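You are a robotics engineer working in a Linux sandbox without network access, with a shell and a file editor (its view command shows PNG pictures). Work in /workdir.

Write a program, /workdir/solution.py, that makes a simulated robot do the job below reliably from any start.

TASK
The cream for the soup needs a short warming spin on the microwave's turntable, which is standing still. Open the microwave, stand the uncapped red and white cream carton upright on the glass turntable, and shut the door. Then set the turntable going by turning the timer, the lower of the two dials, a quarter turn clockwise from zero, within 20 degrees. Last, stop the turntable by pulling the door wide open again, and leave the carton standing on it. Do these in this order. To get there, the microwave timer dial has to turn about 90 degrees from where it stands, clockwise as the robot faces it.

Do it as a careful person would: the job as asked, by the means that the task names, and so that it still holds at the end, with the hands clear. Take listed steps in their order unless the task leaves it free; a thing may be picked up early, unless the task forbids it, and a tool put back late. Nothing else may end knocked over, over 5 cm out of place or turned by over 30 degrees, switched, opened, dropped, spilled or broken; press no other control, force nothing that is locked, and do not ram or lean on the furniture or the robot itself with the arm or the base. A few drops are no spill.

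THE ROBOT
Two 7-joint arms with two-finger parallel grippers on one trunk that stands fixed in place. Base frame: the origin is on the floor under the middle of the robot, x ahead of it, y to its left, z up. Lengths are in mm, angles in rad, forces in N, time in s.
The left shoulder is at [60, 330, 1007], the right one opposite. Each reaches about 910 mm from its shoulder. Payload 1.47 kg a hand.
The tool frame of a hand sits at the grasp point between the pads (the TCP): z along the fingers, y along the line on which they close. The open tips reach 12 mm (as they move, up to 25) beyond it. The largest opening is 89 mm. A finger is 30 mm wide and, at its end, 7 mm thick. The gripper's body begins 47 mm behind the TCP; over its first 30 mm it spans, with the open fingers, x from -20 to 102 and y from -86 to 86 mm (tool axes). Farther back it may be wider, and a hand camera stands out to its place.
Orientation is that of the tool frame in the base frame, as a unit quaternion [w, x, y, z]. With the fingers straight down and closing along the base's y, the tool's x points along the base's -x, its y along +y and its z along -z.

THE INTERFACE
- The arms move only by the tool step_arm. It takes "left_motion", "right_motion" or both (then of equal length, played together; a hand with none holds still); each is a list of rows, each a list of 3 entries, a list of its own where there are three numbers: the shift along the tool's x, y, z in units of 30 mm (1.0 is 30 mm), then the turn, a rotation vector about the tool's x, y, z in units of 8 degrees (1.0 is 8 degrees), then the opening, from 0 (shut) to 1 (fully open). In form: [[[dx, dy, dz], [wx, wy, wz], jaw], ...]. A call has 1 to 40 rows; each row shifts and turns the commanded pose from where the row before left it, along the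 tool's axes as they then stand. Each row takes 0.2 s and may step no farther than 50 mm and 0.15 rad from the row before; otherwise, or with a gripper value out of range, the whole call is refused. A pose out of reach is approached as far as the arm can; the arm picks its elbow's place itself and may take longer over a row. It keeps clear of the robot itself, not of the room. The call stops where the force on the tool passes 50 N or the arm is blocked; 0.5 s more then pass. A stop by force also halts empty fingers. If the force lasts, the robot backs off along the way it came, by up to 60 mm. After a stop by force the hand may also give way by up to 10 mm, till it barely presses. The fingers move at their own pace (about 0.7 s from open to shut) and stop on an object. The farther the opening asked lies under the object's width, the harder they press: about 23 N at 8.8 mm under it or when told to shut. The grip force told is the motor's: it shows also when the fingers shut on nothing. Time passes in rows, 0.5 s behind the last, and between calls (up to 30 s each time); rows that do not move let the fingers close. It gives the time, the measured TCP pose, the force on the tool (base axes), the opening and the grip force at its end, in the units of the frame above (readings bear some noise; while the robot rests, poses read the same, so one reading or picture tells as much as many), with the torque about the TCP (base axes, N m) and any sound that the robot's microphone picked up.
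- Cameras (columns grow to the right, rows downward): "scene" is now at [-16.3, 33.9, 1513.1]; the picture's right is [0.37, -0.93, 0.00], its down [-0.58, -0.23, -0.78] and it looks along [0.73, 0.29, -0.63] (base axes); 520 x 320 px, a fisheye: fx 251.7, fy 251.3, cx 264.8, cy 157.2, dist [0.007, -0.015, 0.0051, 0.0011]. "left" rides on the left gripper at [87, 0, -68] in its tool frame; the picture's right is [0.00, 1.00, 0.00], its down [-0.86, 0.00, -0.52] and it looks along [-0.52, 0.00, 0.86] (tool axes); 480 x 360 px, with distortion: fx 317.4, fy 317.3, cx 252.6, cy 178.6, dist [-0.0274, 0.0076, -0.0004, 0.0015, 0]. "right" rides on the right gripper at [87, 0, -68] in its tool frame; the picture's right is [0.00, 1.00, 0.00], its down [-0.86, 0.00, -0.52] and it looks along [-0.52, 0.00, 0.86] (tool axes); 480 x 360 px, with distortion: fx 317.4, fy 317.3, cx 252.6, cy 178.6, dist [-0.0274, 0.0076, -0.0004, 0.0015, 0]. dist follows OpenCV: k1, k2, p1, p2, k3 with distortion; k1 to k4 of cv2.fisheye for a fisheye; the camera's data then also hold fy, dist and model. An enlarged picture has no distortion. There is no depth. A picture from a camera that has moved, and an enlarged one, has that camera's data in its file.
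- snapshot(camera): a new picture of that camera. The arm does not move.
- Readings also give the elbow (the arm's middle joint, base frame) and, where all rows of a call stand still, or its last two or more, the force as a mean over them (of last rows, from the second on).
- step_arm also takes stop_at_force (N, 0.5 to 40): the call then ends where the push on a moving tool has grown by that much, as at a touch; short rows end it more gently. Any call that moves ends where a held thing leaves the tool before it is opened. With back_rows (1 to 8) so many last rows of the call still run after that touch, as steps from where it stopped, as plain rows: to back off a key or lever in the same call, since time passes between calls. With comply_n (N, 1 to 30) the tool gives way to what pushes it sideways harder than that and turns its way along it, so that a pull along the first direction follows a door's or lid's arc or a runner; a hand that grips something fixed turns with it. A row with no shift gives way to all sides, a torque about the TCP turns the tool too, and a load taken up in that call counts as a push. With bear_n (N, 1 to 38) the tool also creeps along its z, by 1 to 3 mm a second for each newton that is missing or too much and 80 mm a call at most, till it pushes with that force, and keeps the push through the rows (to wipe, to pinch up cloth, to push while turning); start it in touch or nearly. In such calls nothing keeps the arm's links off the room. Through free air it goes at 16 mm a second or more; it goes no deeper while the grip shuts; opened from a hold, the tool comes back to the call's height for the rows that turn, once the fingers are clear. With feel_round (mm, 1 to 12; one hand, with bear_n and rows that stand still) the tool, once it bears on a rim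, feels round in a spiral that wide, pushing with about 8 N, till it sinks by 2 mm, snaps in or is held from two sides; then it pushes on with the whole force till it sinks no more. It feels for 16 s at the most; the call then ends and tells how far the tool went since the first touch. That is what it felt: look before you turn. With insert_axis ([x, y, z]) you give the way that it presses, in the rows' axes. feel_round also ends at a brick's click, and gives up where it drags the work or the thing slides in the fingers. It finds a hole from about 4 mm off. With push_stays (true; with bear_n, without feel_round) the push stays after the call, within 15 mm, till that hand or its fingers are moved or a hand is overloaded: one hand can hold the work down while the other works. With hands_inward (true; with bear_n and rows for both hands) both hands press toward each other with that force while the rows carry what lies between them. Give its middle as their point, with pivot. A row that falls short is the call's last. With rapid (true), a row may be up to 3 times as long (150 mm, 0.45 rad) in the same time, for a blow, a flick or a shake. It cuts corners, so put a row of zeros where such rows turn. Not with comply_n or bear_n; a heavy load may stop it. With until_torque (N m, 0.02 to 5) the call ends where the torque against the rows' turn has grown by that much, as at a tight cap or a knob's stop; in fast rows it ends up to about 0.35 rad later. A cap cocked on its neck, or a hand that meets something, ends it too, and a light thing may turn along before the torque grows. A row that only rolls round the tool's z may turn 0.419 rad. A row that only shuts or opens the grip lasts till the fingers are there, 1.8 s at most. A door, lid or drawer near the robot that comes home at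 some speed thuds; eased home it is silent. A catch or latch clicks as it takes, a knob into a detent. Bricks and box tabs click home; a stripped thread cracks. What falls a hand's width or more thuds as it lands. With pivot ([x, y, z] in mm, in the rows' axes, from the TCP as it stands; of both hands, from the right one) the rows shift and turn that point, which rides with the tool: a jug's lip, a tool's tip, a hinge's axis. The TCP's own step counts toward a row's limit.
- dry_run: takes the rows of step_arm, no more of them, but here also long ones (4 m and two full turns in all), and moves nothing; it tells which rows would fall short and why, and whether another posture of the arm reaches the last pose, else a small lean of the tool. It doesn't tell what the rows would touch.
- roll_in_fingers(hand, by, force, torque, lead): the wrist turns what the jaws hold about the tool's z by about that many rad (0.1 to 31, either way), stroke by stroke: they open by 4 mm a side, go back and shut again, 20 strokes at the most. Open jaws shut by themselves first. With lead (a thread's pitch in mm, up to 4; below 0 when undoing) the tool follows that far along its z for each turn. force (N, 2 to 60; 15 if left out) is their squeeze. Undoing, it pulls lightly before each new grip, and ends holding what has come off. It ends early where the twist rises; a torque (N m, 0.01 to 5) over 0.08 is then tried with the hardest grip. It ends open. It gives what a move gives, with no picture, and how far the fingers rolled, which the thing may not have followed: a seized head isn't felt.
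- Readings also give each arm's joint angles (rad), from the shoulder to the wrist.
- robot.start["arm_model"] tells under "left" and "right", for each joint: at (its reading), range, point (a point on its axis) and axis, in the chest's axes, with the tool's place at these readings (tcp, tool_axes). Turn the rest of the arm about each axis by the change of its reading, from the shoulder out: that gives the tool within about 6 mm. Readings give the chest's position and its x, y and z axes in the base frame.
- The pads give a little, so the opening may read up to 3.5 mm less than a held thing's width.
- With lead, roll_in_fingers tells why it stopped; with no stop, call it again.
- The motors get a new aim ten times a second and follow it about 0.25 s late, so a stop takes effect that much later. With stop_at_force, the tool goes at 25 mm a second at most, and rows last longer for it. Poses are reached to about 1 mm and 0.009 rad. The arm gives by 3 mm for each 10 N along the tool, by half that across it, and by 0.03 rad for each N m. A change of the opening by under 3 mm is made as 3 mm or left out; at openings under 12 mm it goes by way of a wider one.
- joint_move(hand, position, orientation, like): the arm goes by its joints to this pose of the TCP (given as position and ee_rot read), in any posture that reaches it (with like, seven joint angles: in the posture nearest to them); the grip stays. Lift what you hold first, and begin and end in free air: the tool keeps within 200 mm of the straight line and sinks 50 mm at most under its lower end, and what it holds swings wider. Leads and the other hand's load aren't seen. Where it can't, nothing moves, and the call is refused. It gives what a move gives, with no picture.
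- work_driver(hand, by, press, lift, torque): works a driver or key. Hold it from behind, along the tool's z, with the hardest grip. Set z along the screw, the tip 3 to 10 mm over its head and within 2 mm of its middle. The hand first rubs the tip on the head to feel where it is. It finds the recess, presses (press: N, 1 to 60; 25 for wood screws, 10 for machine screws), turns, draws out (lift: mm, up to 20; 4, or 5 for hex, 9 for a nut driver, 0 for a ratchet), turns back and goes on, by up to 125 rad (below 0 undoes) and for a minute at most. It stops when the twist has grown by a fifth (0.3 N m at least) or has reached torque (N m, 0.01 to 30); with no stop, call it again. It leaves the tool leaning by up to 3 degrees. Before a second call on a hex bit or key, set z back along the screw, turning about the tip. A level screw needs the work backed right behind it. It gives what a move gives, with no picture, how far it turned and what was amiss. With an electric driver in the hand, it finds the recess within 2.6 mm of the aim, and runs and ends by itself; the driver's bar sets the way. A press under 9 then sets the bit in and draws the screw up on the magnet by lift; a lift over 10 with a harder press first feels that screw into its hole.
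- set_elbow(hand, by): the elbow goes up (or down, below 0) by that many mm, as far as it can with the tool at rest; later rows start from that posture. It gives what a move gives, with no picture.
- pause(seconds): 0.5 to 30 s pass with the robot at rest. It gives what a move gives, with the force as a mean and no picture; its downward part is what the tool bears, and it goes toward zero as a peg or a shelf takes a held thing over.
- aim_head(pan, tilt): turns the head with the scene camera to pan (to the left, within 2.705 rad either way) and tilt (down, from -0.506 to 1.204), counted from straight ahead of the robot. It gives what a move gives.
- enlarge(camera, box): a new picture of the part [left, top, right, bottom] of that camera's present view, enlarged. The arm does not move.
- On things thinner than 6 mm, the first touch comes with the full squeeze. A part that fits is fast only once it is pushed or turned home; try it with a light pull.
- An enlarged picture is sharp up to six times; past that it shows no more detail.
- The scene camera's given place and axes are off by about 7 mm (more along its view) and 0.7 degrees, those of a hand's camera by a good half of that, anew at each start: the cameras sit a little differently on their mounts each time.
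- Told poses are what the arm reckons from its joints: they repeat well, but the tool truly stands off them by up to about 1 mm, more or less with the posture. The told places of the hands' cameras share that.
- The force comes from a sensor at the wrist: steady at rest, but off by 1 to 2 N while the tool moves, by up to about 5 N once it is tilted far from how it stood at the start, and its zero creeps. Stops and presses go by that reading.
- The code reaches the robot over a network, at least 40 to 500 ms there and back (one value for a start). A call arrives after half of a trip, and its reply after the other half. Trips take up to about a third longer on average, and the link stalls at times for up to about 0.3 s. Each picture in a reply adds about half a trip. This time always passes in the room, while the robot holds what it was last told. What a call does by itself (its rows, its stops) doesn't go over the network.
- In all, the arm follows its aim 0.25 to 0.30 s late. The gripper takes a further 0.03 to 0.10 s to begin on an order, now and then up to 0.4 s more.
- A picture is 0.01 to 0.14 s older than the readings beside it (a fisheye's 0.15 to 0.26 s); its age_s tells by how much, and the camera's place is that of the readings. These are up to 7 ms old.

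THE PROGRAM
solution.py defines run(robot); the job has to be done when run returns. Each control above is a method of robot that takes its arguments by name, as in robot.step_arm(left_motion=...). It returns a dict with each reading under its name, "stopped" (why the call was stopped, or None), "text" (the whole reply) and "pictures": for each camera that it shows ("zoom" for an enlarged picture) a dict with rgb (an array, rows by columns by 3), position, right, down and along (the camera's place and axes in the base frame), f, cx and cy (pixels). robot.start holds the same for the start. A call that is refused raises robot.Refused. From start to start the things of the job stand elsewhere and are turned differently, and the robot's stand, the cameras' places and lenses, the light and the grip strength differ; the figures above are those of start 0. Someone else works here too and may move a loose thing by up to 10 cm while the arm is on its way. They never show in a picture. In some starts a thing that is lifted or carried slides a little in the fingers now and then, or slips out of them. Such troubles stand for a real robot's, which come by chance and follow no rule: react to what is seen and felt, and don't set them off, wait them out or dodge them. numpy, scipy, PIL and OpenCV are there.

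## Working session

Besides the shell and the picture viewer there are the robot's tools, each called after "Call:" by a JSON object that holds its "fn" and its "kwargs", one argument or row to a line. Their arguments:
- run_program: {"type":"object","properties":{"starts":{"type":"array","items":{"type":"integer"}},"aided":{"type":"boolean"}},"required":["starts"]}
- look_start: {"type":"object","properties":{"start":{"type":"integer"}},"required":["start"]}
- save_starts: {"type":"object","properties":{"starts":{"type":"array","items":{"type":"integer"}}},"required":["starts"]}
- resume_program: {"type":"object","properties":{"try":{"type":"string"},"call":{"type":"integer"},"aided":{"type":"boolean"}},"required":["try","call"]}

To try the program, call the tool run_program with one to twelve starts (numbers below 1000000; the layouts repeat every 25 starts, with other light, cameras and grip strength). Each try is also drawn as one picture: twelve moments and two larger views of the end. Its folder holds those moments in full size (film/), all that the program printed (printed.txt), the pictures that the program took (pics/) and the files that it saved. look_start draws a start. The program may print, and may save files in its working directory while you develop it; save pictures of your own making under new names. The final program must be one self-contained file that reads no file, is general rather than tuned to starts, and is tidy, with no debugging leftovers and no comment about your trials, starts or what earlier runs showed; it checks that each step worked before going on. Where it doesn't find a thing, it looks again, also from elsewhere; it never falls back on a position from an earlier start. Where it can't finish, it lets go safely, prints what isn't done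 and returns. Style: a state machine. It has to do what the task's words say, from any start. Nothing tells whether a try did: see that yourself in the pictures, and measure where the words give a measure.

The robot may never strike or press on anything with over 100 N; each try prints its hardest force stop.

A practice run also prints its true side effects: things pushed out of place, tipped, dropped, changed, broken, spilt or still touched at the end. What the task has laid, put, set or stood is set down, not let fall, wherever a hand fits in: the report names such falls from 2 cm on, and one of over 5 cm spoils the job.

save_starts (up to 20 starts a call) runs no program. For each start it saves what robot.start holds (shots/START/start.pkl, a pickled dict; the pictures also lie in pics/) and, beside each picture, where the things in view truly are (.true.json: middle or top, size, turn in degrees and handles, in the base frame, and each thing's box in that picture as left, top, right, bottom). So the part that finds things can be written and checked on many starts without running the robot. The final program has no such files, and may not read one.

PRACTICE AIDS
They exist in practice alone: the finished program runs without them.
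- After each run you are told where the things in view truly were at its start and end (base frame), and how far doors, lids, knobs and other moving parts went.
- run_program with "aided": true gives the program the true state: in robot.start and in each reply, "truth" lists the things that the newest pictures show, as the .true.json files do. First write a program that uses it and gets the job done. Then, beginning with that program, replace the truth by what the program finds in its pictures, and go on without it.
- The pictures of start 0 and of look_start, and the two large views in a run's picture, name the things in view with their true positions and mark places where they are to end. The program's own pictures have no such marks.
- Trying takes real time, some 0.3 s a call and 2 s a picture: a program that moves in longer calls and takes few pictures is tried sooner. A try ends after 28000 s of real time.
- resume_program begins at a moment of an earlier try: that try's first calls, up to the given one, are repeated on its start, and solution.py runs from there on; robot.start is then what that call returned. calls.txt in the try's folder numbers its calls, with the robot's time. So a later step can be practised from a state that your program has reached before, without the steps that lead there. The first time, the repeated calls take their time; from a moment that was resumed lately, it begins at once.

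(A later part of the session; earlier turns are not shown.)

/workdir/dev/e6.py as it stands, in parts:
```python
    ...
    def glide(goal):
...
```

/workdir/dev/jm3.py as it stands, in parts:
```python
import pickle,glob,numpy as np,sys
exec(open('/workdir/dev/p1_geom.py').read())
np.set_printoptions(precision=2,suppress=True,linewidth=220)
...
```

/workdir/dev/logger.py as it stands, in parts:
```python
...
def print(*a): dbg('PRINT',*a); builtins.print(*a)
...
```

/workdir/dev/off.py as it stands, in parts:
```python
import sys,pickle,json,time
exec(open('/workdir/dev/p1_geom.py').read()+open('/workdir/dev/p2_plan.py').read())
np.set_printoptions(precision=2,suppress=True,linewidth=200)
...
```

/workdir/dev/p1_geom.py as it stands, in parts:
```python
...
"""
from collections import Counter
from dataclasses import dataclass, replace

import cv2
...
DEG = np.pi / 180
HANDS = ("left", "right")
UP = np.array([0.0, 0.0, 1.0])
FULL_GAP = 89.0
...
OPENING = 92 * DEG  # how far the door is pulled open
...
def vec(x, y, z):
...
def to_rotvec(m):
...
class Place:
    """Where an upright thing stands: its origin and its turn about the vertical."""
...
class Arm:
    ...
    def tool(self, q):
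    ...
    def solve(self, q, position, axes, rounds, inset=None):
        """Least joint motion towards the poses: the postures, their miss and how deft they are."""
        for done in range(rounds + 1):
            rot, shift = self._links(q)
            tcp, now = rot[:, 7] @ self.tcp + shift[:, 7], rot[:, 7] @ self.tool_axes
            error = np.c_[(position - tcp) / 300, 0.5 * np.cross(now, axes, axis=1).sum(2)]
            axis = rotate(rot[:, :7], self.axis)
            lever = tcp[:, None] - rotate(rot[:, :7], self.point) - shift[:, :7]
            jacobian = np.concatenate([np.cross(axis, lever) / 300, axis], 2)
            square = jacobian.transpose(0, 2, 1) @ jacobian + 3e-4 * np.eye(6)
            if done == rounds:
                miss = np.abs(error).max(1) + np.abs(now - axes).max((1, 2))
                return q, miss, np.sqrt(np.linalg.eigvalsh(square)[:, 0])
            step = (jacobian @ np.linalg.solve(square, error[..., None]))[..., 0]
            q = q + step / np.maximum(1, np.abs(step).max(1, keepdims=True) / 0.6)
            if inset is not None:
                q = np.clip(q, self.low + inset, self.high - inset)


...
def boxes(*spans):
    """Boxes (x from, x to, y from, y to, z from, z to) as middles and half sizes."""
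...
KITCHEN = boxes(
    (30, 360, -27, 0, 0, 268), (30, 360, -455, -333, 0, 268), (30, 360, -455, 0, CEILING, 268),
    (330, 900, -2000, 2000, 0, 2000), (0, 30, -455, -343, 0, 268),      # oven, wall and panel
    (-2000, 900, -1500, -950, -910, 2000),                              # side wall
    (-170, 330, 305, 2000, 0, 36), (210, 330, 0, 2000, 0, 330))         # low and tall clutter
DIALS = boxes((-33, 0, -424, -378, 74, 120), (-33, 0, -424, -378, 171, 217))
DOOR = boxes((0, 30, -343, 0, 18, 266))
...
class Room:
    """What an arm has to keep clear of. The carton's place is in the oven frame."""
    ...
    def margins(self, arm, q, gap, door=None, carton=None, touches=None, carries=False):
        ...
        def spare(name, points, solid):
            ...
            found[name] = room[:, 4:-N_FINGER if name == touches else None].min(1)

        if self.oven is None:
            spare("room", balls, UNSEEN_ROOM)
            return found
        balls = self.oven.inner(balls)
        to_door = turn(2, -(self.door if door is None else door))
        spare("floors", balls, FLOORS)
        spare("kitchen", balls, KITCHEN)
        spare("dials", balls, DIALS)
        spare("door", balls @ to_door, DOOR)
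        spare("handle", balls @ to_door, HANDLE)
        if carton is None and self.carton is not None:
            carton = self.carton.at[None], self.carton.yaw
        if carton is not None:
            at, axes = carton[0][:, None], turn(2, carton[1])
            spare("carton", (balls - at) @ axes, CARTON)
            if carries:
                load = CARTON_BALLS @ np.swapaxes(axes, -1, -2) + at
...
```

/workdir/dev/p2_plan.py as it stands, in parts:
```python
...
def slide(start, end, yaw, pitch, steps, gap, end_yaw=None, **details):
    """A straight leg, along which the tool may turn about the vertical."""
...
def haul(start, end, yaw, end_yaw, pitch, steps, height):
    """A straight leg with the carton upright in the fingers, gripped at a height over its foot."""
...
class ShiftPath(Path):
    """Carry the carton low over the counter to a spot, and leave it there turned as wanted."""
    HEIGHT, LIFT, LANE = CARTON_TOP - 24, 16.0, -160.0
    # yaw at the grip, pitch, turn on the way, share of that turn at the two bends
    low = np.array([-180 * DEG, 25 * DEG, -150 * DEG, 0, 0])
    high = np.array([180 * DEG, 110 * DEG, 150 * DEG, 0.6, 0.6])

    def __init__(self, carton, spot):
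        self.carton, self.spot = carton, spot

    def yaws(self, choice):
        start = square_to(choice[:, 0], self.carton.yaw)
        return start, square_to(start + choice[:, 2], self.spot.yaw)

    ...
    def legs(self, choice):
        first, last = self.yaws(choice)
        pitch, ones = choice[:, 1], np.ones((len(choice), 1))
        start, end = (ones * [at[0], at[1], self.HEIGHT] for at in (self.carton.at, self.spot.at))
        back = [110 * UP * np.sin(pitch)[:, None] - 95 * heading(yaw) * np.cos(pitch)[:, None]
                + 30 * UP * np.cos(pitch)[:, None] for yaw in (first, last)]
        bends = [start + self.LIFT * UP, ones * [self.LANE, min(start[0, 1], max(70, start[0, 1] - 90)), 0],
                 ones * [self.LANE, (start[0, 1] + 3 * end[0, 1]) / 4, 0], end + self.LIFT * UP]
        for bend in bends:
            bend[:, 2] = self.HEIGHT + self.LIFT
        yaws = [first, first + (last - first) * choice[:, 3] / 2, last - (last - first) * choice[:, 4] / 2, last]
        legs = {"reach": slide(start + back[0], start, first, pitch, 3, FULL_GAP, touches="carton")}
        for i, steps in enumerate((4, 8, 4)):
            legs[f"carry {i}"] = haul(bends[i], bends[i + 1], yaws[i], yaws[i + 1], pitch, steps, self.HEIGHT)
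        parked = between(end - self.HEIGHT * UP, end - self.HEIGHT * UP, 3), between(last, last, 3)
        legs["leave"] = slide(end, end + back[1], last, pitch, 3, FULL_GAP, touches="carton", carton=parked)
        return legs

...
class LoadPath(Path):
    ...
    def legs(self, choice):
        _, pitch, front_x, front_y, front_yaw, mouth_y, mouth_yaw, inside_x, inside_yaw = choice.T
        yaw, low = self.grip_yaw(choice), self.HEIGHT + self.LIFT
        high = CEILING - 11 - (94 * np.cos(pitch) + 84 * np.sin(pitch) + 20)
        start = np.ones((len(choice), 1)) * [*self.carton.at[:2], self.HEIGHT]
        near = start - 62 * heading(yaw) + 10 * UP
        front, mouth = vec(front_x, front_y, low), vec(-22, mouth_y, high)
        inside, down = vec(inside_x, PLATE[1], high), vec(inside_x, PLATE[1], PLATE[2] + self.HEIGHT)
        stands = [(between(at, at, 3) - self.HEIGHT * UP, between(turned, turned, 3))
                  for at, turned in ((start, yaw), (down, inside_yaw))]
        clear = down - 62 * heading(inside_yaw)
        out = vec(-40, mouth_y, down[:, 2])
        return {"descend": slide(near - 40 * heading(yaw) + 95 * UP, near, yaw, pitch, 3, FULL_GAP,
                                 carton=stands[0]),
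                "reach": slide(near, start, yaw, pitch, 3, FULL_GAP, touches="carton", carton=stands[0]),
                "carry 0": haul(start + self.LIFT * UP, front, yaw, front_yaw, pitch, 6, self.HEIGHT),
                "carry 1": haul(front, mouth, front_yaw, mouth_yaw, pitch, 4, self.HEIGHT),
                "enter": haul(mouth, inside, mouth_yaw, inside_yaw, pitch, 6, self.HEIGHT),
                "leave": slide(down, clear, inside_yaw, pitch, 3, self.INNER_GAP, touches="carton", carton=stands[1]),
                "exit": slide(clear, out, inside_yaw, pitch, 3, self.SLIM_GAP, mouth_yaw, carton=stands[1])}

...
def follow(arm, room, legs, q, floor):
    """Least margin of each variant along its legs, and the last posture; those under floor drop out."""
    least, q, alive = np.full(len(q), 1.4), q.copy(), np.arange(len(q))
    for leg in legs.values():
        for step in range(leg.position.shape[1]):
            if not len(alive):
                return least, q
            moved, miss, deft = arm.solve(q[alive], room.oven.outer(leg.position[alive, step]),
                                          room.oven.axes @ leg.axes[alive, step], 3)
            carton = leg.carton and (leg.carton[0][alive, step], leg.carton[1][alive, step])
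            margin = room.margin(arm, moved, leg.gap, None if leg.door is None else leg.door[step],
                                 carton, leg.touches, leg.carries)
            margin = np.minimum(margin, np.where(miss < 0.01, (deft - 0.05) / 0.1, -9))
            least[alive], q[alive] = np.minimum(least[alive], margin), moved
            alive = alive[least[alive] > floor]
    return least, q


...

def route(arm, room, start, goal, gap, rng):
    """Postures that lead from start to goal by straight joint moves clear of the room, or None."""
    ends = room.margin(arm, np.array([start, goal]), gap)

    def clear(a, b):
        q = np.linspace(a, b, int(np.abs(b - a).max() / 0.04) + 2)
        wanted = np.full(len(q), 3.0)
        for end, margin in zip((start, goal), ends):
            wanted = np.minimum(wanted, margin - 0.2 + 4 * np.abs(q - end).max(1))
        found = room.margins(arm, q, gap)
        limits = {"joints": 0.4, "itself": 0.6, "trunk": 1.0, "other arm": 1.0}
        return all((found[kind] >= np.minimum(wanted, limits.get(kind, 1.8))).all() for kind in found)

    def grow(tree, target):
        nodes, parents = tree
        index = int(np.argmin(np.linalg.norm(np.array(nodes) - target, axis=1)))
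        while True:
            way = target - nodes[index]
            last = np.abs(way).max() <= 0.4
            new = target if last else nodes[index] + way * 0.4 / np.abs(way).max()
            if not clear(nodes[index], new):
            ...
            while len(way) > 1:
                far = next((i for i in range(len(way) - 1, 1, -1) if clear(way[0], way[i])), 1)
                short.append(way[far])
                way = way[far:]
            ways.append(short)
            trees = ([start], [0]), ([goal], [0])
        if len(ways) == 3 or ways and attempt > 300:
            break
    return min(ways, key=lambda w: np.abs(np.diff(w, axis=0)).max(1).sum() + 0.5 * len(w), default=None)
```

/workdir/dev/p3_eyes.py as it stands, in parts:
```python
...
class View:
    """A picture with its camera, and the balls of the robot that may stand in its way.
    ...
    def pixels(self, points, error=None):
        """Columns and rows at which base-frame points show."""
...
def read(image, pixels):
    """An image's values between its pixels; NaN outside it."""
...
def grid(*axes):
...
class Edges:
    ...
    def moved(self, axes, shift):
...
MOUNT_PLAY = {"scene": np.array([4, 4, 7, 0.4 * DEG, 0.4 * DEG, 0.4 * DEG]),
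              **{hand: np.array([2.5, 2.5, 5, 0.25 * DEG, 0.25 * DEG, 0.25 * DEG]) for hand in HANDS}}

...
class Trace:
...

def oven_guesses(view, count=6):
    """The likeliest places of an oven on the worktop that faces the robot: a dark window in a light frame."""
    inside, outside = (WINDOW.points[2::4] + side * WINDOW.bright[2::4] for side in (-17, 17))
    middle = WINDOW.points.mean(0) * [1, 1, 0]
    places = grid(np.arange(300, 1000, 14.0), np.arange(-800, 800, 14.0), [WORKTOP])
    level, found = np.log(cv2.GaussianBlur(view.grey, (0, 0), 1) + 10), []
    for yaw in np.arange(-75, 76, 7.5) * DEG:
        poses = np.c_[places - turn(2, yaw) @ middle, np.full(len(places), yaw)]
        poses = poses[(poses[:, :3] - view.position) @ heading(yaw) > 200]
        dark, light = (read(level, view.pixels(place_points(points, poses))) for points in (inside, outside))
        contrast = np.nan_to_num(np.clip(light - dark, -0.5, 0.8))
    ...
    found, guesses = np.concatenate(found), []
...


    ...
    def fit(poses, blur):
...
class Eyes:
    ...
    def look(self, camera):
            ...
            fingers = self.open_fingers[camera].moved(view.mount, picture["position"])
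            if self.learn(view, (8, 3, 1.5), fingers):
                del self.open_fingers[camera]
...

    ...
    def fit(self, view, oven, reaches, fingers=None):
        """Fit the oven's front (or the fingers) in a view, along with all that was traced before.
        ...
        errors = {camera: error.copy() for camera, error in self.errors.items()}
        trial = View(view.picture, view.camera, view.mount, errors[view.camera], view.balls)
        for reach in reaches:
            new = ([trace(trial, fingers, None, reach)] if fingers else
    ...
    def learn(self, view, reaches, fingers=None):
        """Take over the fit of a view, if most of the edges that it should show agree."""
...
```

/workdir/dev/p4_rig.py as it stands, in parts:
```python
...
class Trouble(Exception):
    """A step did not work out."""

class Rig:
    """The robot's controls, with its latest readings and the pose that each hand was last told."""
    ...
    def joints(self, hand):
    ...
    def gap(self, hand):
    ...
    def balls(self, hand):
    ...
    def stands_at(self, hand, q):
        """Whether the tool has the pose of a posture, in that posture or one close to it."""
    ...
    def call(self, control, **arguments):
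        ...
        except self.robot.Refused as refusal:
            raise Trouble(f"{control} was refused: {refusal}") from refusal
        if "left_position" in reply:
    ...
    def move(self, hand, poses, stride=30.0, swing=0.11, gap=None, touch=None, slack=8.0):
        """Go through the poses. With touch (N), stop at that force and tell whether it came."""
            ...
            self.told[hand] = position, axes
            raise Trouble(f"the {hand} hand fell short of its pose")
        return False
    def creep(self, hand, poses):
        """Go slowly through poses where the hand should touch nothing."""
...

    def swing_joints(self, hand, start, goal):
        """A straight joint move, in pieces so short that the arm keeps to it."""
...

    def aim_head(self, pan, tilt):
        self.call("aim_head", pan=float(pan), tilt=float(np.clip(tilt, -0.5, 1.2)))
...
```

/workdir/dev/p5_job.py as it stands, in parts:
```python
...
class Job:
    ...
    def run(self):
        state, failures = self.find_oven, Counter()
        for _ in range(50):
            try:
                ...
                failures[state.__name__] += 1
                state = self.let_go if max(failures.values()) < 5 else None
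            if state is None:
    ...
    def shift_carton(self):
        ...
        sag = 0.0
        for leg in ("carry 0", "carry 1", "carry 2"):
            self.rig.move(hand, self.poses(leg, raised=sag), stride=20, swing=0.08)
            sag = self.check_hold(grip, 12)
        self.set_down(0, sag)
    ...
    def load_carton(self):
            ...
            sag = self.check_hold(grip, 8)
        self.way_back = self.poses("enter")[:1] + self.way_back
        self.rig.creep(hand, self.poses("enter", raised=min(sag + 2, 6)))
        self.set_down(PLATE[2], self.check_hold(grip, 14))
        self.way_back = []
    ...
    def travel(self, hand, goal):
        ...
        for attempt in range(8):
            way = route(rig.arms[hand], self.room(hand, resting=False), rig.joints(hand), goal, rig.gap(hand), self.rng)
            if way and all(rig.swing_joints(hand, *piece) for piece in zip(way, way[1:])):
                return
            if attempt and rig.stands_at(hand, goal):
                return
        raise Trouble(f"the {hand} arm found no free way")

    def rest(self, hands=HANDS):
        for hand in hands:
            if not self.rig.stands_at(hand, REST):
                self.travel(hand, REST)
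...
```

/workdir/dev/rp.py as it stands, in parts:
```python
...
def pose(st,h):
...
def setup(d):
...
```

```bash
cd /workdir; python - <<'E'
import re
p='dev/p3_eyes.py'; s=open(p).read()
s=s.replace('''def oven_guesses(view, count=6):''','''def camera_shift(view, fingers):
    """The rough shift of a hand's camera at which the dark fingers stand out best."""
    aside = np.arange(-13.5, 14, 1.5)
    shifts = grid(aside, aside, np.arange(-16, 17, 4))
    level = np.log(cv2.GaussianBlur(view.grey, (0, 0), 2) + 10)
    points = fingers.points - (shifts @ view.mount.T)[:, None]
    light, dark = (read(level, view.pixels(points + side * fingers.bright, np.zeros(6))) for side in (1.2, -1.2))
    return shifts[np.nan_to_num(np.clip(light - dark, -0.3, 0.5)).mean(1).argmax()]


def oven_guesses(view, count=6):''')
s=s.replace('''        trial = View(view.picture, view.camera, view.mount, errors[view.camera], view.balls)
''','''        if fingers:
            errors[view.camera][:3] = camera_shift(view, fingers)
        trial = View(view.picture, view.camera, view.mount, errors[view.camera], view.balls)
''')
s=s.replace("self.learn(view, (8, 3, 1.5), fingers)","self.learn(view, (3, 2, 1.5), fingers)")
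s=s.replace("np.array([2.5, 2.5, 5, 0.25 * DEG","np.array([3, 3, 6, 0.25 * DEG")
open(p,'w').write(s)
E
cat > dev/fc2.py <<'E'
exec(open('/workdir/dev/rp.py').read())
import time
for d in sorted(glob.glob('runs/009_start*')+glob.glob('runs/010_start*')):
    L,rig,eyes,view=setup(d); eyes.oven=Place(*L['oven_est']); print(d)
    for h in HANDS:
        out=[]
        idx=[i for i,p in enumerate(L['pics']) if p['cam']==h and p.get('box') is None and p['state'][h+'_finger_gap']>FULL_GAP-.6][:4]
        for i in idx:
            v=view(i); f=eyes.open_fingers[h].moved(v.mount,v.picture['position']); t=time.time()
            g=camera_shift(v,f); t=time.time()-t
            o,e,new,agree=eyes.fit(v,eyes.oven,(3,2,1.5),f)
            out.append('#%d %s %d/%d'%(i,e[h][:3].round(1),agree,new[0].sought))
        print('  ',h,L['errors'][h][:3].round(1),'|',' '.join(out))
E
python dev/fc2.py
```

```text
runs/009_start0
   left [-4.3  6.2 -2.4] | #3 [-4.   5.8 -2.3] 48/50 #11 [-4.   5.8 -2.3] 50/50 #12 [-4.   5.8 -2.3] 50/50 #13 [-4.   5.8 -2.3] 50/50
   right [-0.3  2.1 -1.5] | #4 [ 0.8  1.8 -1.4] 50/50 #9 [ 0.8  1.8 -1.4] 50/50 #10 [ 0.8  1.8 -1.4] 50/50 #29 [ 0.8  1.8 -1.5] 50/50
runs/009_start11
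   left [-3.5 -4.7 -0.8] | #3 [-3.6 -4.7 -0.8] 42/42 #11 [-3.6 -4.8 -0.9] 42/42 #12 [-3.5 -4.7 -0.9] 42/42 #13 [-3.5 -4.7 -0.9] 42/42
   right [ 1.6 -1.7 -1.1] | #4 [ 1.5 -1.6 -1.1] 42/47 #9 [ 1.5 -1.6 -1.1] 47/47 #10 [ 1.6 -1.5 -1.1] 47/47 #29 [ 1.5 -1.5 -1.1] 47/47
runs/010_start1
   left [-3.1  0.3  3.3] | #3 [-3.1  0.1  3.4] 44/44 #11 [-3.1  0.2  3.3] 36/44 #12 [-3.1  0.1  3.3] 36/44 #13 [-3.1  0.1  3.3] 42/44
   right [-3.9 -0.4 -5.5] | #4 [-4.7 -0.5 -5.4] 44/48 #9 [-4.7 -0.5 -5.4] 45/48 #10 [-4.7 -0.5 -5.3] 45/48 #29 [-4.6 -0.6 -5.4] 41/48
runs/010_start10
   left [-2.3 -0.6 -4.3] | #3 [-2.4 -0.6 -4.3] 49/49 #11 [-2.4 -0.6 -4.3] 49/49 #12 [-2.4 -0.5 -4.2] 49/49 #13 [-2.4 -0.5 -4.2] 49/49
   right [ 3.4 -1.4  9.7] | #4 [ 3.4 -1.1  9.6] 38/39 #9 [ 3.4 -1.1  9.6] 38/39 #10 [ 3.4 -1.1  9.6] 38/39 #46 [ 3.5 -1.1  9.6] 35/39
runs/010_start12
   left [-2.3 -1.3 -5.9] | #3 [-2.4 -1.8 -5.6] 46/46 #11 [-2.4 -1.8 -5.6] 46/46 #12 [-2.4 -1.8 -5.7] 46/46 #13 [-2.4 -1.8 -5.7] 46/46
   right [1.2 0.8 9.5] | #4 [1.3 0.3 9.8] 38/39 #9 [1.3 0.3 9.8] 38/39 #10 [1.3 0.4 9.8] 38/39 #33 [1.3 0.4 9.8] 34/39
runs/010_start15
   left [-0.4 -3.8 -1.3] | #3 [-0.4 -3.8 -1.3] 46/46
   right [-1.6 -2.9  7. ] | #4 [-0.8 -2.8  6.9] 40/41 #9 [-0.8 -2.8  6.9] 39/40 #10 [-0.8 -2.8  6.9] 39/40
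runs/010_start19
   left [-1.8  1.5 -0.5] | #3 [-1.8  1.5 -0.5] 49/49 #11 [-1.8  1.5 -0.5] 43/49 #12 [-1.8  1.5 -0.6] 41/49 #13 [-1.8  1.5 -0.6] 42/49
   right [-1.3 -1.1  3.2] | #4 [-1.8 -1.3  3.3] 39/42 #9 [-1.8 -1.2  3.2] 40/42 #10 [-1.8 -1.2  3.2] 41/42 #29 [-1.8 -1.2  3.2] 39/42
runs/010_start2
   left [ 1.1  1.7 -8.9] | #3 [ 1.6  0.9 -8.6] 53/53 #11 [ 1.6  0.9 -8.5] 53/53 #12 [ 1.6  0.9 -8.6] 51/53 #13 [ 1.6  0.9 -8.6] 53/53
   right [-1.3 -0.4  3.7] | #4 [-1.2 -0.8  3.9] 41/42 #9 [-1.1 -0.8  3.9] 41/42 #10 [-1.2 -0.8  3.9] 41/42 #29 [-1.1 -0.8  3.9] 39/42
runs/010_start20
   left [-3.4  0.   0.8] | #3 [-3.4  0.   0.8] 44/44 #11 [-3.4  0.   0.8] 44/44 #12 [-3.4  0.1  0.8] 44/44 #13 [-3.4  0.1  0.8] 44/44
   right [ 2.9  2.4 -9.7] | #4 [ 3.3  2.6 -9.7] 49/54 #9 [ 3.4  2.6 -9.8] 54/54 #10 [ 3.4  2.6 -9.7] 54/54 #37 [ 3.4  2.6 -9.8] 53/54
runs/010_start4
   left [ 1.1  4.1 -2.2] | #3 [ 1.8  3.7 -2. ] 50/50 #11 [ 1.8  3.7 -2.1] 43/50 #12 [ 1.7  3.7 -2. ] 49/50 #13 [ 1.7  3.8 -2.1] 50/50
   right [-0.6  0.4  0.3] | #4 [-0.5  0.3  0.3] 46/46 #9 [-0.5  0.3  0.3] 46/46 #10 [-0.5  0.3  0.3] 46/46 #29 [-0.5  0.3  0.3] 46/46
runs/010_start5
   left [ 0.8  0.5 -6.5] | #3 [ 0.8  0.4 -6.5] 51/51 #11 [ 0.7  0.4 -6.6] 48/51 #12 [ 0.7  0.4 -6.5] 50/51 #13 [ 0.8  0.4 -6.5] 51/51
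   right [2.  1.  2.8] | #4 [1.3 1.2 2.7] 45/45 #9 [1.3 1.2 2.7] 45/45 #10 [1.3 1.2 2.7] 45/45 #29 [1.3 1.2 2.7] 42/45
runs/010_start6
   left [-5.6 -0.2 -3.6] | #3 [-5.6 -0.6 -3.5] 47/48 #11 [-5.5 -0.6 -3.5] 47/48 #12 [-5.6 -0.6 -3.5] 47/48 #13 [-5.5 -0.6 -3.5] 48/48
   right [ 0.6 -4.7  9.8] | #4 [ 1.  -4.7  9.9] 37/37 #9 [ 1.  -4.8  9.8] 37/37 #10 [ 1.  -4.7  9.9] 37/37 #37 [ 1.  -4.8  9.8] 36/37
runs/010_start7
   left [-3.3  0.8  2.6] | #3 [-2.8  0.9  2.5] 44/44 #11 [-2.9  1.   2.5] 41/44 #12 [-2.8  1.   2.5] 44/44 #13 [-2.8  0.9  2.4] 44/44
   right [ 1.9 -3.8 -0.8] | #4 [ 2.1 -3.4 -1.1] 46/47 #9 [ 2.1 -3.4 -1. ] 46/47 #10 [ 2.1 -3.4 -1. ] 46/47 #29 [ 2.1 -3.4 -1.1] 43/47
runs/010_start8
   left [ 1.5 -4.6 -2.8] | #3 [ 1.1 -4.9 -2.7] 44/44 #11 [ 1.1 -4.9 -2.8] 44/44 #12 [ 1.1 -4.9 -2.7] 44/44 #13 [ 1.1 -4.9 -2.7] 44/44
   right [ 2.2 -0.6 -2. ] | #4 [ 0.9 -0.6 -2. ] 47/48 #9 [ 1.  -0.6 -2.1] 47/48 #10 [ 0.9 -0.6 -2.1] 47/48 #29 [ 1.  -0.6 -2.1] 45/48
```

```bash
cd /workdir; python - <<'E'
def edit(p,*pairs):
    s=open(p).read()
    for a,b in pairs:
        assert s.count(a)==1,(p,a,s.count(a)); s=s.replace(a,b)
    open(p,'w').write(s)
edit('dev/p1_geom.py',
('''    (-2000, 900, -1500, -950, -910, 2000),                              # side wall
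    (-170, 330, 305, 2000, 0, 36), (210, 330, 0, 2000, 0, 330))         # low and tall clutter
''','''    (-2000, 900, -1500, -950, -910, 2000))                              # side wall
CLUTTER = boxes((-170, 330, 305, 2000, 0, 36), (210, 330, 0, 2000, 0, 330))
'''),
('''        spare("kitchen", balls, KITCHEN)
''','''        spare("kitchen", balls, KITCHEN)
        spare("clutter", balls, CLUTTER)
'''))
edit('dev/p2_plan.py',
('''        bends = [start + self.LIFT * UP, ones * [self.LANE, min(start[0, 1], max(70, start[0, 1] - 90)), 0],
                 ones * [self.LANE, (start[0, 1] + 3 * end[0, 1]) / 4, 0], end + self.LIFT * UP]
        for bend in bends:
            bend[:, 2] = self.HEIGHT + self.LIFT
        yaws = [first, first + (last - first) * choice[:, 3] / 2, last - (last - first) * choice[:, 4] / 2, last]
        legs = {"reach": slide(start + back[0], start, first, pitch, 3, FULL_GAP, touches="carton")}
        for i, steps in enumerate((4, 8, 4)):
            legs[f"carry {i}"] = haul(bends[i], bends[i + 1], yaws[i], yaws[i + 1], pitch, steps, self.HEIGHT)
''','''        lane = np.linspace(min(start[0, 1], max(70, start[0, 1] - 90)), (start[0, 1] + 3 * end[0, 1]) / 4, 3)
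        bends = [at + self.LIFT * UP for at in (start, *(ones * [self.LANE, y, self.HEIGHT] for y in lane), end)]
        yaws = [first, *(first + (last - first) * np.linspace(choice[:, 3], 1 - choice[:, 4], 3)), last]
        legs = {"reach": slide(start + back[0], start, first, pitch, 3, FULL_GAP, touches="carton")}
        for i in range(4):
            legs[f"carry {i}"] = haul(bends[i], bends[i + 1], yaws[i], yaws[i + 1], pitch, 4, self.HEIGHT)
'''),
('''110 * DEG, 150 * DEG, 0.6, 0.6])''','''110 * DEG, 150 * DEG, 0.3, 0.3])'''),
('''share of that turn at the two bends''','''share of that turn before and after the lane'''),
('''        front, mouth = vec(front_x, front_y, low), vec(-22, mouth_y, high)
''','''        front, sill, mouth = vec(front_x, front_y, low), vec(-26, mouth_y, low), vec(-22, mouth_y, high)
'''),
('''                "carry 1": haul(front, mouth, front_yaw, mouth_yaw, pitch, 4, self.HEIGHT),
''','''                "carry 1": haul(front, sill, front_yaw, mouth_yaw, pitch, 4, self.HEIGHT),
                "rise": haul(sill, mouth, mouth_yaw, mouth_yaw, pitch, 1, self.HEIGHT),
'''),
('''def route(arm, room, start, goal, gap, rng):
    """Postures that lead from start to goal by straight joint moves clear of the room, or None."""
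    ends = room.margin(arm, np.array([start, goal]), gap)

    def clear(a, b):
        q = np.linspace(a, b, int(np.abs(b - a).max() / 0.04) + 2)
        wanted = np.full(len(q), 3.0)
        for end, margin in zip((start, goal), ends):
            wanted = np.minimum(wanted, margin - 0.2 + 4 * np.abs(q - end).max(1))
        found = room.margins(arm, q, gap)
        limits = {"joints": 0.4, "itself": 0.6, "trunk": 1.0, "other arm": 1.0}
        return all((found[kind] >= np.minimum(wanted, limits.get(kind, 1.8))).all() for kind in found)
''','''def route(arm, room, start, goal, gap, rng, caution):
    """Postures that lead from start to goal by straight joint moves clear of the room, or None."""
    def margins(q):
        return {**room.margins(arm, q, gap), "deftness": arm.solve(q, *arm.tool(q), 0)[2]}

    ends = np.array([start, goal])
    at_ends = margins(ends)
    own = {"joints": 0.6, "deftness": 0.6, "itself": 0.6, "trunk": 1.0, "other arm": 1.0}

    def clear(a, b):
        q = np.linspace(a, b, int(np.abs(b - a).max() / 0.04) + 2)
        away = np.abs(q[:, None] - ends).max(2)
        for kind, found in margins(q).items():
            wanted, growth = (caution * own[kind], 1) if kind in own else (1.8, 4)
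            if (found < np.minimum(wanted, (at_ends[kind] - 0.2 + growth * away).min(1))).any():
                return False
        return True
'''),
('''np.where(miss < 0.01, (deft - 0.05) / 0.1, -9)''','''np.where(miss < 0.01, deft, -9)'''))
edit('dev/p1_geom.py',
('''their miss and how deft they are."""''','''their miss and their margin of deftness."""'''),
('''return q, miss, np.sqrt(np.linalg.eigvalsh(square)[:, 0])''','''return q, miss, (np.sqrt(np.linalg.eigvalsh(square)[:, 0]) - 0.05) / 0.1'''))
s=open('dev/p4_rig.py').read()
a=s.index('    def swing_joints'); b=s.index('    def aim_head')
s=s[:a]+'''    def glide(self, hand, goal):
        """Lead the tool along a straight joint move, and put the elbow right wherever it would stray."""
        arm, q, poses = self.arms[hand], self.joints(hand), []
        positions, axes = arm.tool(np.linspace(q, goal, 41))
        shifts = np.linalg.norm(np.diff(positions, axis=0), axis=1)
        spins = np.linalg.norm(to_rotvec(axes[:-1].transpose(0, 2, 1) @ axes[1:]), axis=1)
        count = int(max(40 * shifts.max() / 46, 40 * spins.max() / 0.14, np.abs(goal - q).max() / 0.2)) + 1
        for left, wanted in zip(range(count - 1, -1, -1), np.linspace(q, goal, count + 1)[1:]):
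            position, axes = arm.tool(wanted)
            poses.append((position[0], axes[0]))
            q = arm.solve(q[None], position, axes, 3)[0][0]
            strays = np.linalg.norm(arm.balls(q, 0) - arm.balls(wanted, 0), axis=2).max() > 20
            if strays or np.abs(q - wanted).max() > 0.2 or not left:
                self.move(hand, poses, stride=48, swing=0.145)
                self.take_posture(hand, wanted)
                q, poses = self.joints(hand), []

    def take_posture(self, hand, q):
        """Swing the elbow to a posture while the tool stays where it is."""
        if np.abs(self.joints(hand) - q).max() < 0.04:
            return
        stopped = self.call("joint_move", hand=hand, position=self.now[hand + "_position"],
                            orientation=self.now[hand + "_ee_rot"], like=q.tolist())["stopped"]
        self.told[hand] = self.pose(hand)
        if stopped:
            raise Trouble(stopped)
        if np.abs(self.joints(hand) - q).max() > 0.15:
            raise Astray(f"the {hand} arm took another posture")

'''+s[b:]
open('dev/p4_rig.py','w').write(s)
edit('dev/p4_rig.py',
('''class Rig:''','''class Astray(Trouble):
    """The robot did not move as it was told, though nothing stopped it."""


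class Rig:'''),
('''raise Trouble(f"{control} was refused''','''raise Astray(f"{control} was refused'''),
('''raise Trouble(f"the {hand} hand fell short''','''raise Astray(f"the {hand} hand fell short'''))
edit('dev/p5_job.py',
('''            way = route(rig.arms[hand], self.room(hand, resting=False), rig.joints(hand), goal, rig.gap(hand), self.rng)
            if way and all(rig.swing_joints(hand, *piece) for piece in zip(way, way[1:])):
                return
            if attempt and rig.stands_at(hand, goal):
                return
''','''            way = route(rig.arms[hand], self.room(hand, resting=False), rig.joints(hand), goal, rig.gap(hand),
                        self.rng, caution=(1, 1.3, 1.6, 0.6)[attempt % 4])
            with suppress(Astray):
                for posture in way[1:]:
                    rig.glide(hand, posture)
                if way:
                    return
            if attempt and rig.stands_at(hand, goal):
                return
'''),
('''        for _ in range(50):''','''        for _ in range(70):'''),
('''max(failures.values()) < 5''','''max(failures.values()) < 8'''),
('''        for leg in ("carry 0", "carry 1", "carry 2"):
            self.rig.move(hand, self.poses(leg, raised=sag), stride=20, swing=0.08)
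''','''        for leg in range(4):
            self.rig.move(hand, self.poses(f"carry {leg}", raised=sag), stride=16, swing=0.08)
'''),
('''        self.way_back = self.poses("enter")[:1] + self.way_back
        self.rig.creep(hand, self.poses("enter", raised=min(sag + 2, 6)))
''','''        self.way_back = self.poses("rise")[::-1] + self.way_back
        self.rig.creep(hand, self.poses("enter", raised=min(sag + 2, 6)))
'''))
edit('dev/p2_plan.py',('''+ 0.5 * len(w), default=None)''','''+ 0.5 * len(w), default=[])'''),
('''clear of the room, or None."""''','''clear of the room; empty if there are none."""'''))
edit('dev/p1_geom.py',('''from collections import Counter
''','''from collections import Counter
from contextlib import suppress
'''))
E
cat > dev/rt.py <<'E'
# offline: routes for the travels of logged runs
exec(open('/workdir/dev/rp.py').read())
import time
REST = np.array([1.03, -0.83, -0.47, 1.37, -0.56, 2.46, -2.19])
rng=np.random.default_rng(0)
for d in sorted(glob.glob('runs/'+sys.argv[1])):
    L,rig,eyes,view=setup(d); oven=Place(*L['oven_est']); print(d)
    # sequences of joint moves
    seqs=[]; prev=L['start']; cur=None
    for c,kw,r in L['log']:
        if c=='joint_move':
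            h=kw['hand']
            if cur is None or cur[0]!=h: cur=[h,np.array(prev[h+'_joint angles']),None,prev]; seqs.append(cur)
            cur[2]=np.array(kw['like'])
        elif 'REFUSED' not in c: cur=None
        prev=r
    txt=open(d+'/debug.txt').read().split('\n'); ev=[(float(l.split()[0]),l.split()[2]) for l in txt if '==' in l]
    for h,a,b,st in seqs:
        t=st['clock']; door=0
        for (t0,n),(t1,_) in zip(ev,ev[1:]):
            if t1<=t+.1 and n=='open_door': door=OPENING
            if t1<=t+.1 and n=='shut_door': door=0
        rig.now=st; o=HANDS[h=='left']; arm=rig.arms[h]
        room=Room(oven if t>9 else None,door,None,rig.balls(o)); t0=time.time()
        way=route(arm,room,a,b,rig.gap(h),rng,1); t0=time.time()-t0
        n=[0,0]
        def mv(hand,poses,**k): n[0]+=len(poses)
        def tp(hand,q): n[1]+=1; rig.now=dict(rig.now); rig.now[hand+'_joint angles']=q
        rig.move=mv; rig.take_posture=tp
        for q in way[1:]: rig.glide(h,q)
        print('  %5.0f %5s way %d rows %d stops %d cpu %.1f deft %s'%(t,h,len(way),*n,t0,arm.solve(np.array([a,b]),*arm.tool(np.array([a,b])),0)[2]))
E
python dev/rt.py '009_start*'; python dev/rt.py '010_start1[02]'
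```

```text
runs/009_start0
      2  left way 2 rows 7 stops 1 cpu 0.0 deft [2.81 3.07]
      4 right way 2 rows 9 stops 2 cpu 0.0 deft [2.21 3.07]
     16 right way 2 rows 14 stops 3 cpu 0.0 deft [3.07 3.37]
     26 right way 2 rows 17 stops 2 cpu 0.0 deft [3.04 3.07]
     36  left way 2 rows 10 stops 3 cpu 0.0 deft [3.08 1.47]
     67  left way 2 rows 17 stops 4 cpu 0.0 deft [2.5  3.07]
     76  left way 2 rows 24 stops 3 cpu 0.0 deft [3.06 2.75]
    106  left way 2 rows 9 stops 5 cpu 0.0 deft [4.62 3.07]
    112 right way 2 rows 34 stops 4 cpu 0.0 deft [3.07 3.18]
    161 right way 2 rows 41 stops 3 cpu 0.0 deft [3.84 3.07]
    174  left way 2 rows 1 stops 1 cpu 0.0 deft [3.07 3.07]
    190  left way 2 rows 1 stops 1 cpu 0.0 deft [3.06 3.07]
    206  left way 2 rows 10 stops 2 cpu 0.0 deft [3.07 4.29]
    228  left way 2 rows 30 stops 4 cpu 0.0 deft [2.98 3.07]
    238 right way 2 rows 21 stops 1 cpu 0.0 deft [3.05 4.34]
    257 right way 3 rows 20 stops 3 cpu 0.1 deft [1.64 3.07]
    269  left way 2 rows 28 stops 1 cpu 0.0 deft [3.08 3.25]
    296  left way 2 rows 10 stops 2 cpu 0.0 deft [4.41 3.07]
runs/009_start11
      3  left way 2 rows 14 stops 3 cpu 0.0 deft [0.45 3.07]
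      6 right way 3 rows 42 stops 4 cpu 0.1 deft [2.54 3.07]
     30 right way 2 rows 7 stops 2 cpu 0.0 deft [3.07 4.93]
     41 right way 2 rows 7 stops 2 cpu 0.0 deft [4.64 3.07]
     54  left way 2 rows 19 stops 3 cpu 0.0 deft [3.07 3.02]
     90  left way 2 rows 25 stops 2 cpu 0.0 deft [2.39 3.07]
    100 right way 2 rows 8 stops 4 cpu 0.0 deft [3.07 3.59]
    128 right way 3 rows 18 stops 4 cpu 0.1 deft [1.18 3.07]
    142 right way 3 rows 18 stops 8 cpu 0.1 deft [3.07 4.95]
    192 right way 4 rows 40 stops 6 cpu 0.6 deft [2.01 3.07]
    213 right way 3 rows 17 stops 3 cpu 0.1 deft [3.08 1.18]
    243 right way 2 rows 8 stops 4 cpu 0.0 deft [3.58 3.07]
    248 right way 3 rows 40 stops 14 cpu 0.2 deft [3.06 2.35]
    278 right way 3 rows 38 stops 10 cpu 0.3 deft [3.14 3.07]
    291 right way 2 rows 8 stops 3 cpu 0.0 deft [3.05 3.57]
    316 right way 3 rows 20 stops 7 cpu 0.1 deft [1.15 3.07]
runs/010_start10
      2  left way 2 rows 8 stops 4 cpu 0.0 deft [2.7  3.07]
      5 right way 2 rows 9 stops 4 cpu 0.0 deft [2.99 3.07]
     17 right way 2 rows 11 stops 4 cpu 0.0 deft [3.07 4.09]
     27 right way 2 rows 14 stops 3 cpu 0.0 deft [3.71 3.07]
     37  left way 2 rows 12 stops 4 cpu 0.0 deft [3.07 2.57]
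     59  left way 2 rows 12 stops 4 cpu 0.0 deft [3.33 3.07]
     66  left way 2 rows 10 stops 4 cpu 0.0 deft [3.07 2.76]
     96  left way 2 rows 16 stops 4 cpu 0.0 deft [2.71 3.07]
    104  left way 2 rows 14 stops 3 cpu 0.0 deft [3.09 2.79]
    137  left way 2 rows 17 stops 3 cpu 0.0 deft [2.24 3.07]
    147  left way 2 rows 27 stops 2 cpu 0.0 deft [3.08 2.91]
    179  left way 2 rows 10 stops 4 cpu 0.0 deft [4.62 3.07]
    186 right way 2 rows 30 stops 10 cpu 0.0 deft [3.09 3.29]
    238 right way 3 rows 35 stops 5 cpu 0.1 deft [4.1  3.07]
    253  left way 2 rows 13 stops 4 cpu 0.0 deft [3.08 4.29]
    276  left way 3 rows 29 stops 10 cpu 0.1 deft [2.59 3.07]
    287 right way 2 rows 22 stops 1 cpu 0.0 deft [3.07 3.38]
    306 right way 3 rows 23 stops 9 cpu 0.1 deft [1.86 3.07]
    317  left way 3 rows 26 stops 8 cpu 0.1 deft [3.08 2.54]
    346  left way 2 rows 13 stops 2 cpu 0.0 deft [4.28 3.07]
runs/010_start12
      3  left way 2 rows 13 stops 3 cpu 0.0 deft [-0.3   3.07]
      7 right way 3 rows 42 stops 3 cpu 0.1 deft [3.06 3.07]
     24 right way 2 rows 7 stops 2 cpu 0.0 deft [3.06 4.79]
     31 right way 2 rows 7 stops 1 cpu 0.0 deft [4.62 3.07]
     38  left way 2 rows 19 stops 2 cpu 0.0 deft [3.06 2.51]
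     69  left way 2 rows 24 stops 3 cpu 0.0 deft [1.91 3.07]
     76  left way 2 rows 1 stops 1 cpu 0.0 deft [3.06 3.07]
     84  left way 2 rows 29 stops 1 cpu 0.0 deft [3.08 1.67]
    109  left way 3 rows 31 stops 15 cpu 0.1 deft [2.99 3.07]
    121 right way 3 rows 33 stops 8 cpu 0.2 deft [3.07 3.43]
    168 right way 3 rows 45 stops 6 cpu 0.4 deft [3.12 3.07]
    180  left way 3 rows 28 stops 11 cpu 0.1 deft [3.07 1.21]
    206  left way 2 rows 28 stops 2 cpu 0.0 deft [1.99 3.07]
    215 right way 3 rows 52 stops 6 cpu 0.1 deft [3.06 2.34]
    240 right way 3 rows 54 stops 3 cpu 0.1 deft [3.14 3.07]
    252  left way 2 rows 28 stops 2 cpu 0.0 deft [3.06 2.03]
    278  left way 3 rows 40 stops 10 cpu 0.1 deft [1.53 3.07]
```

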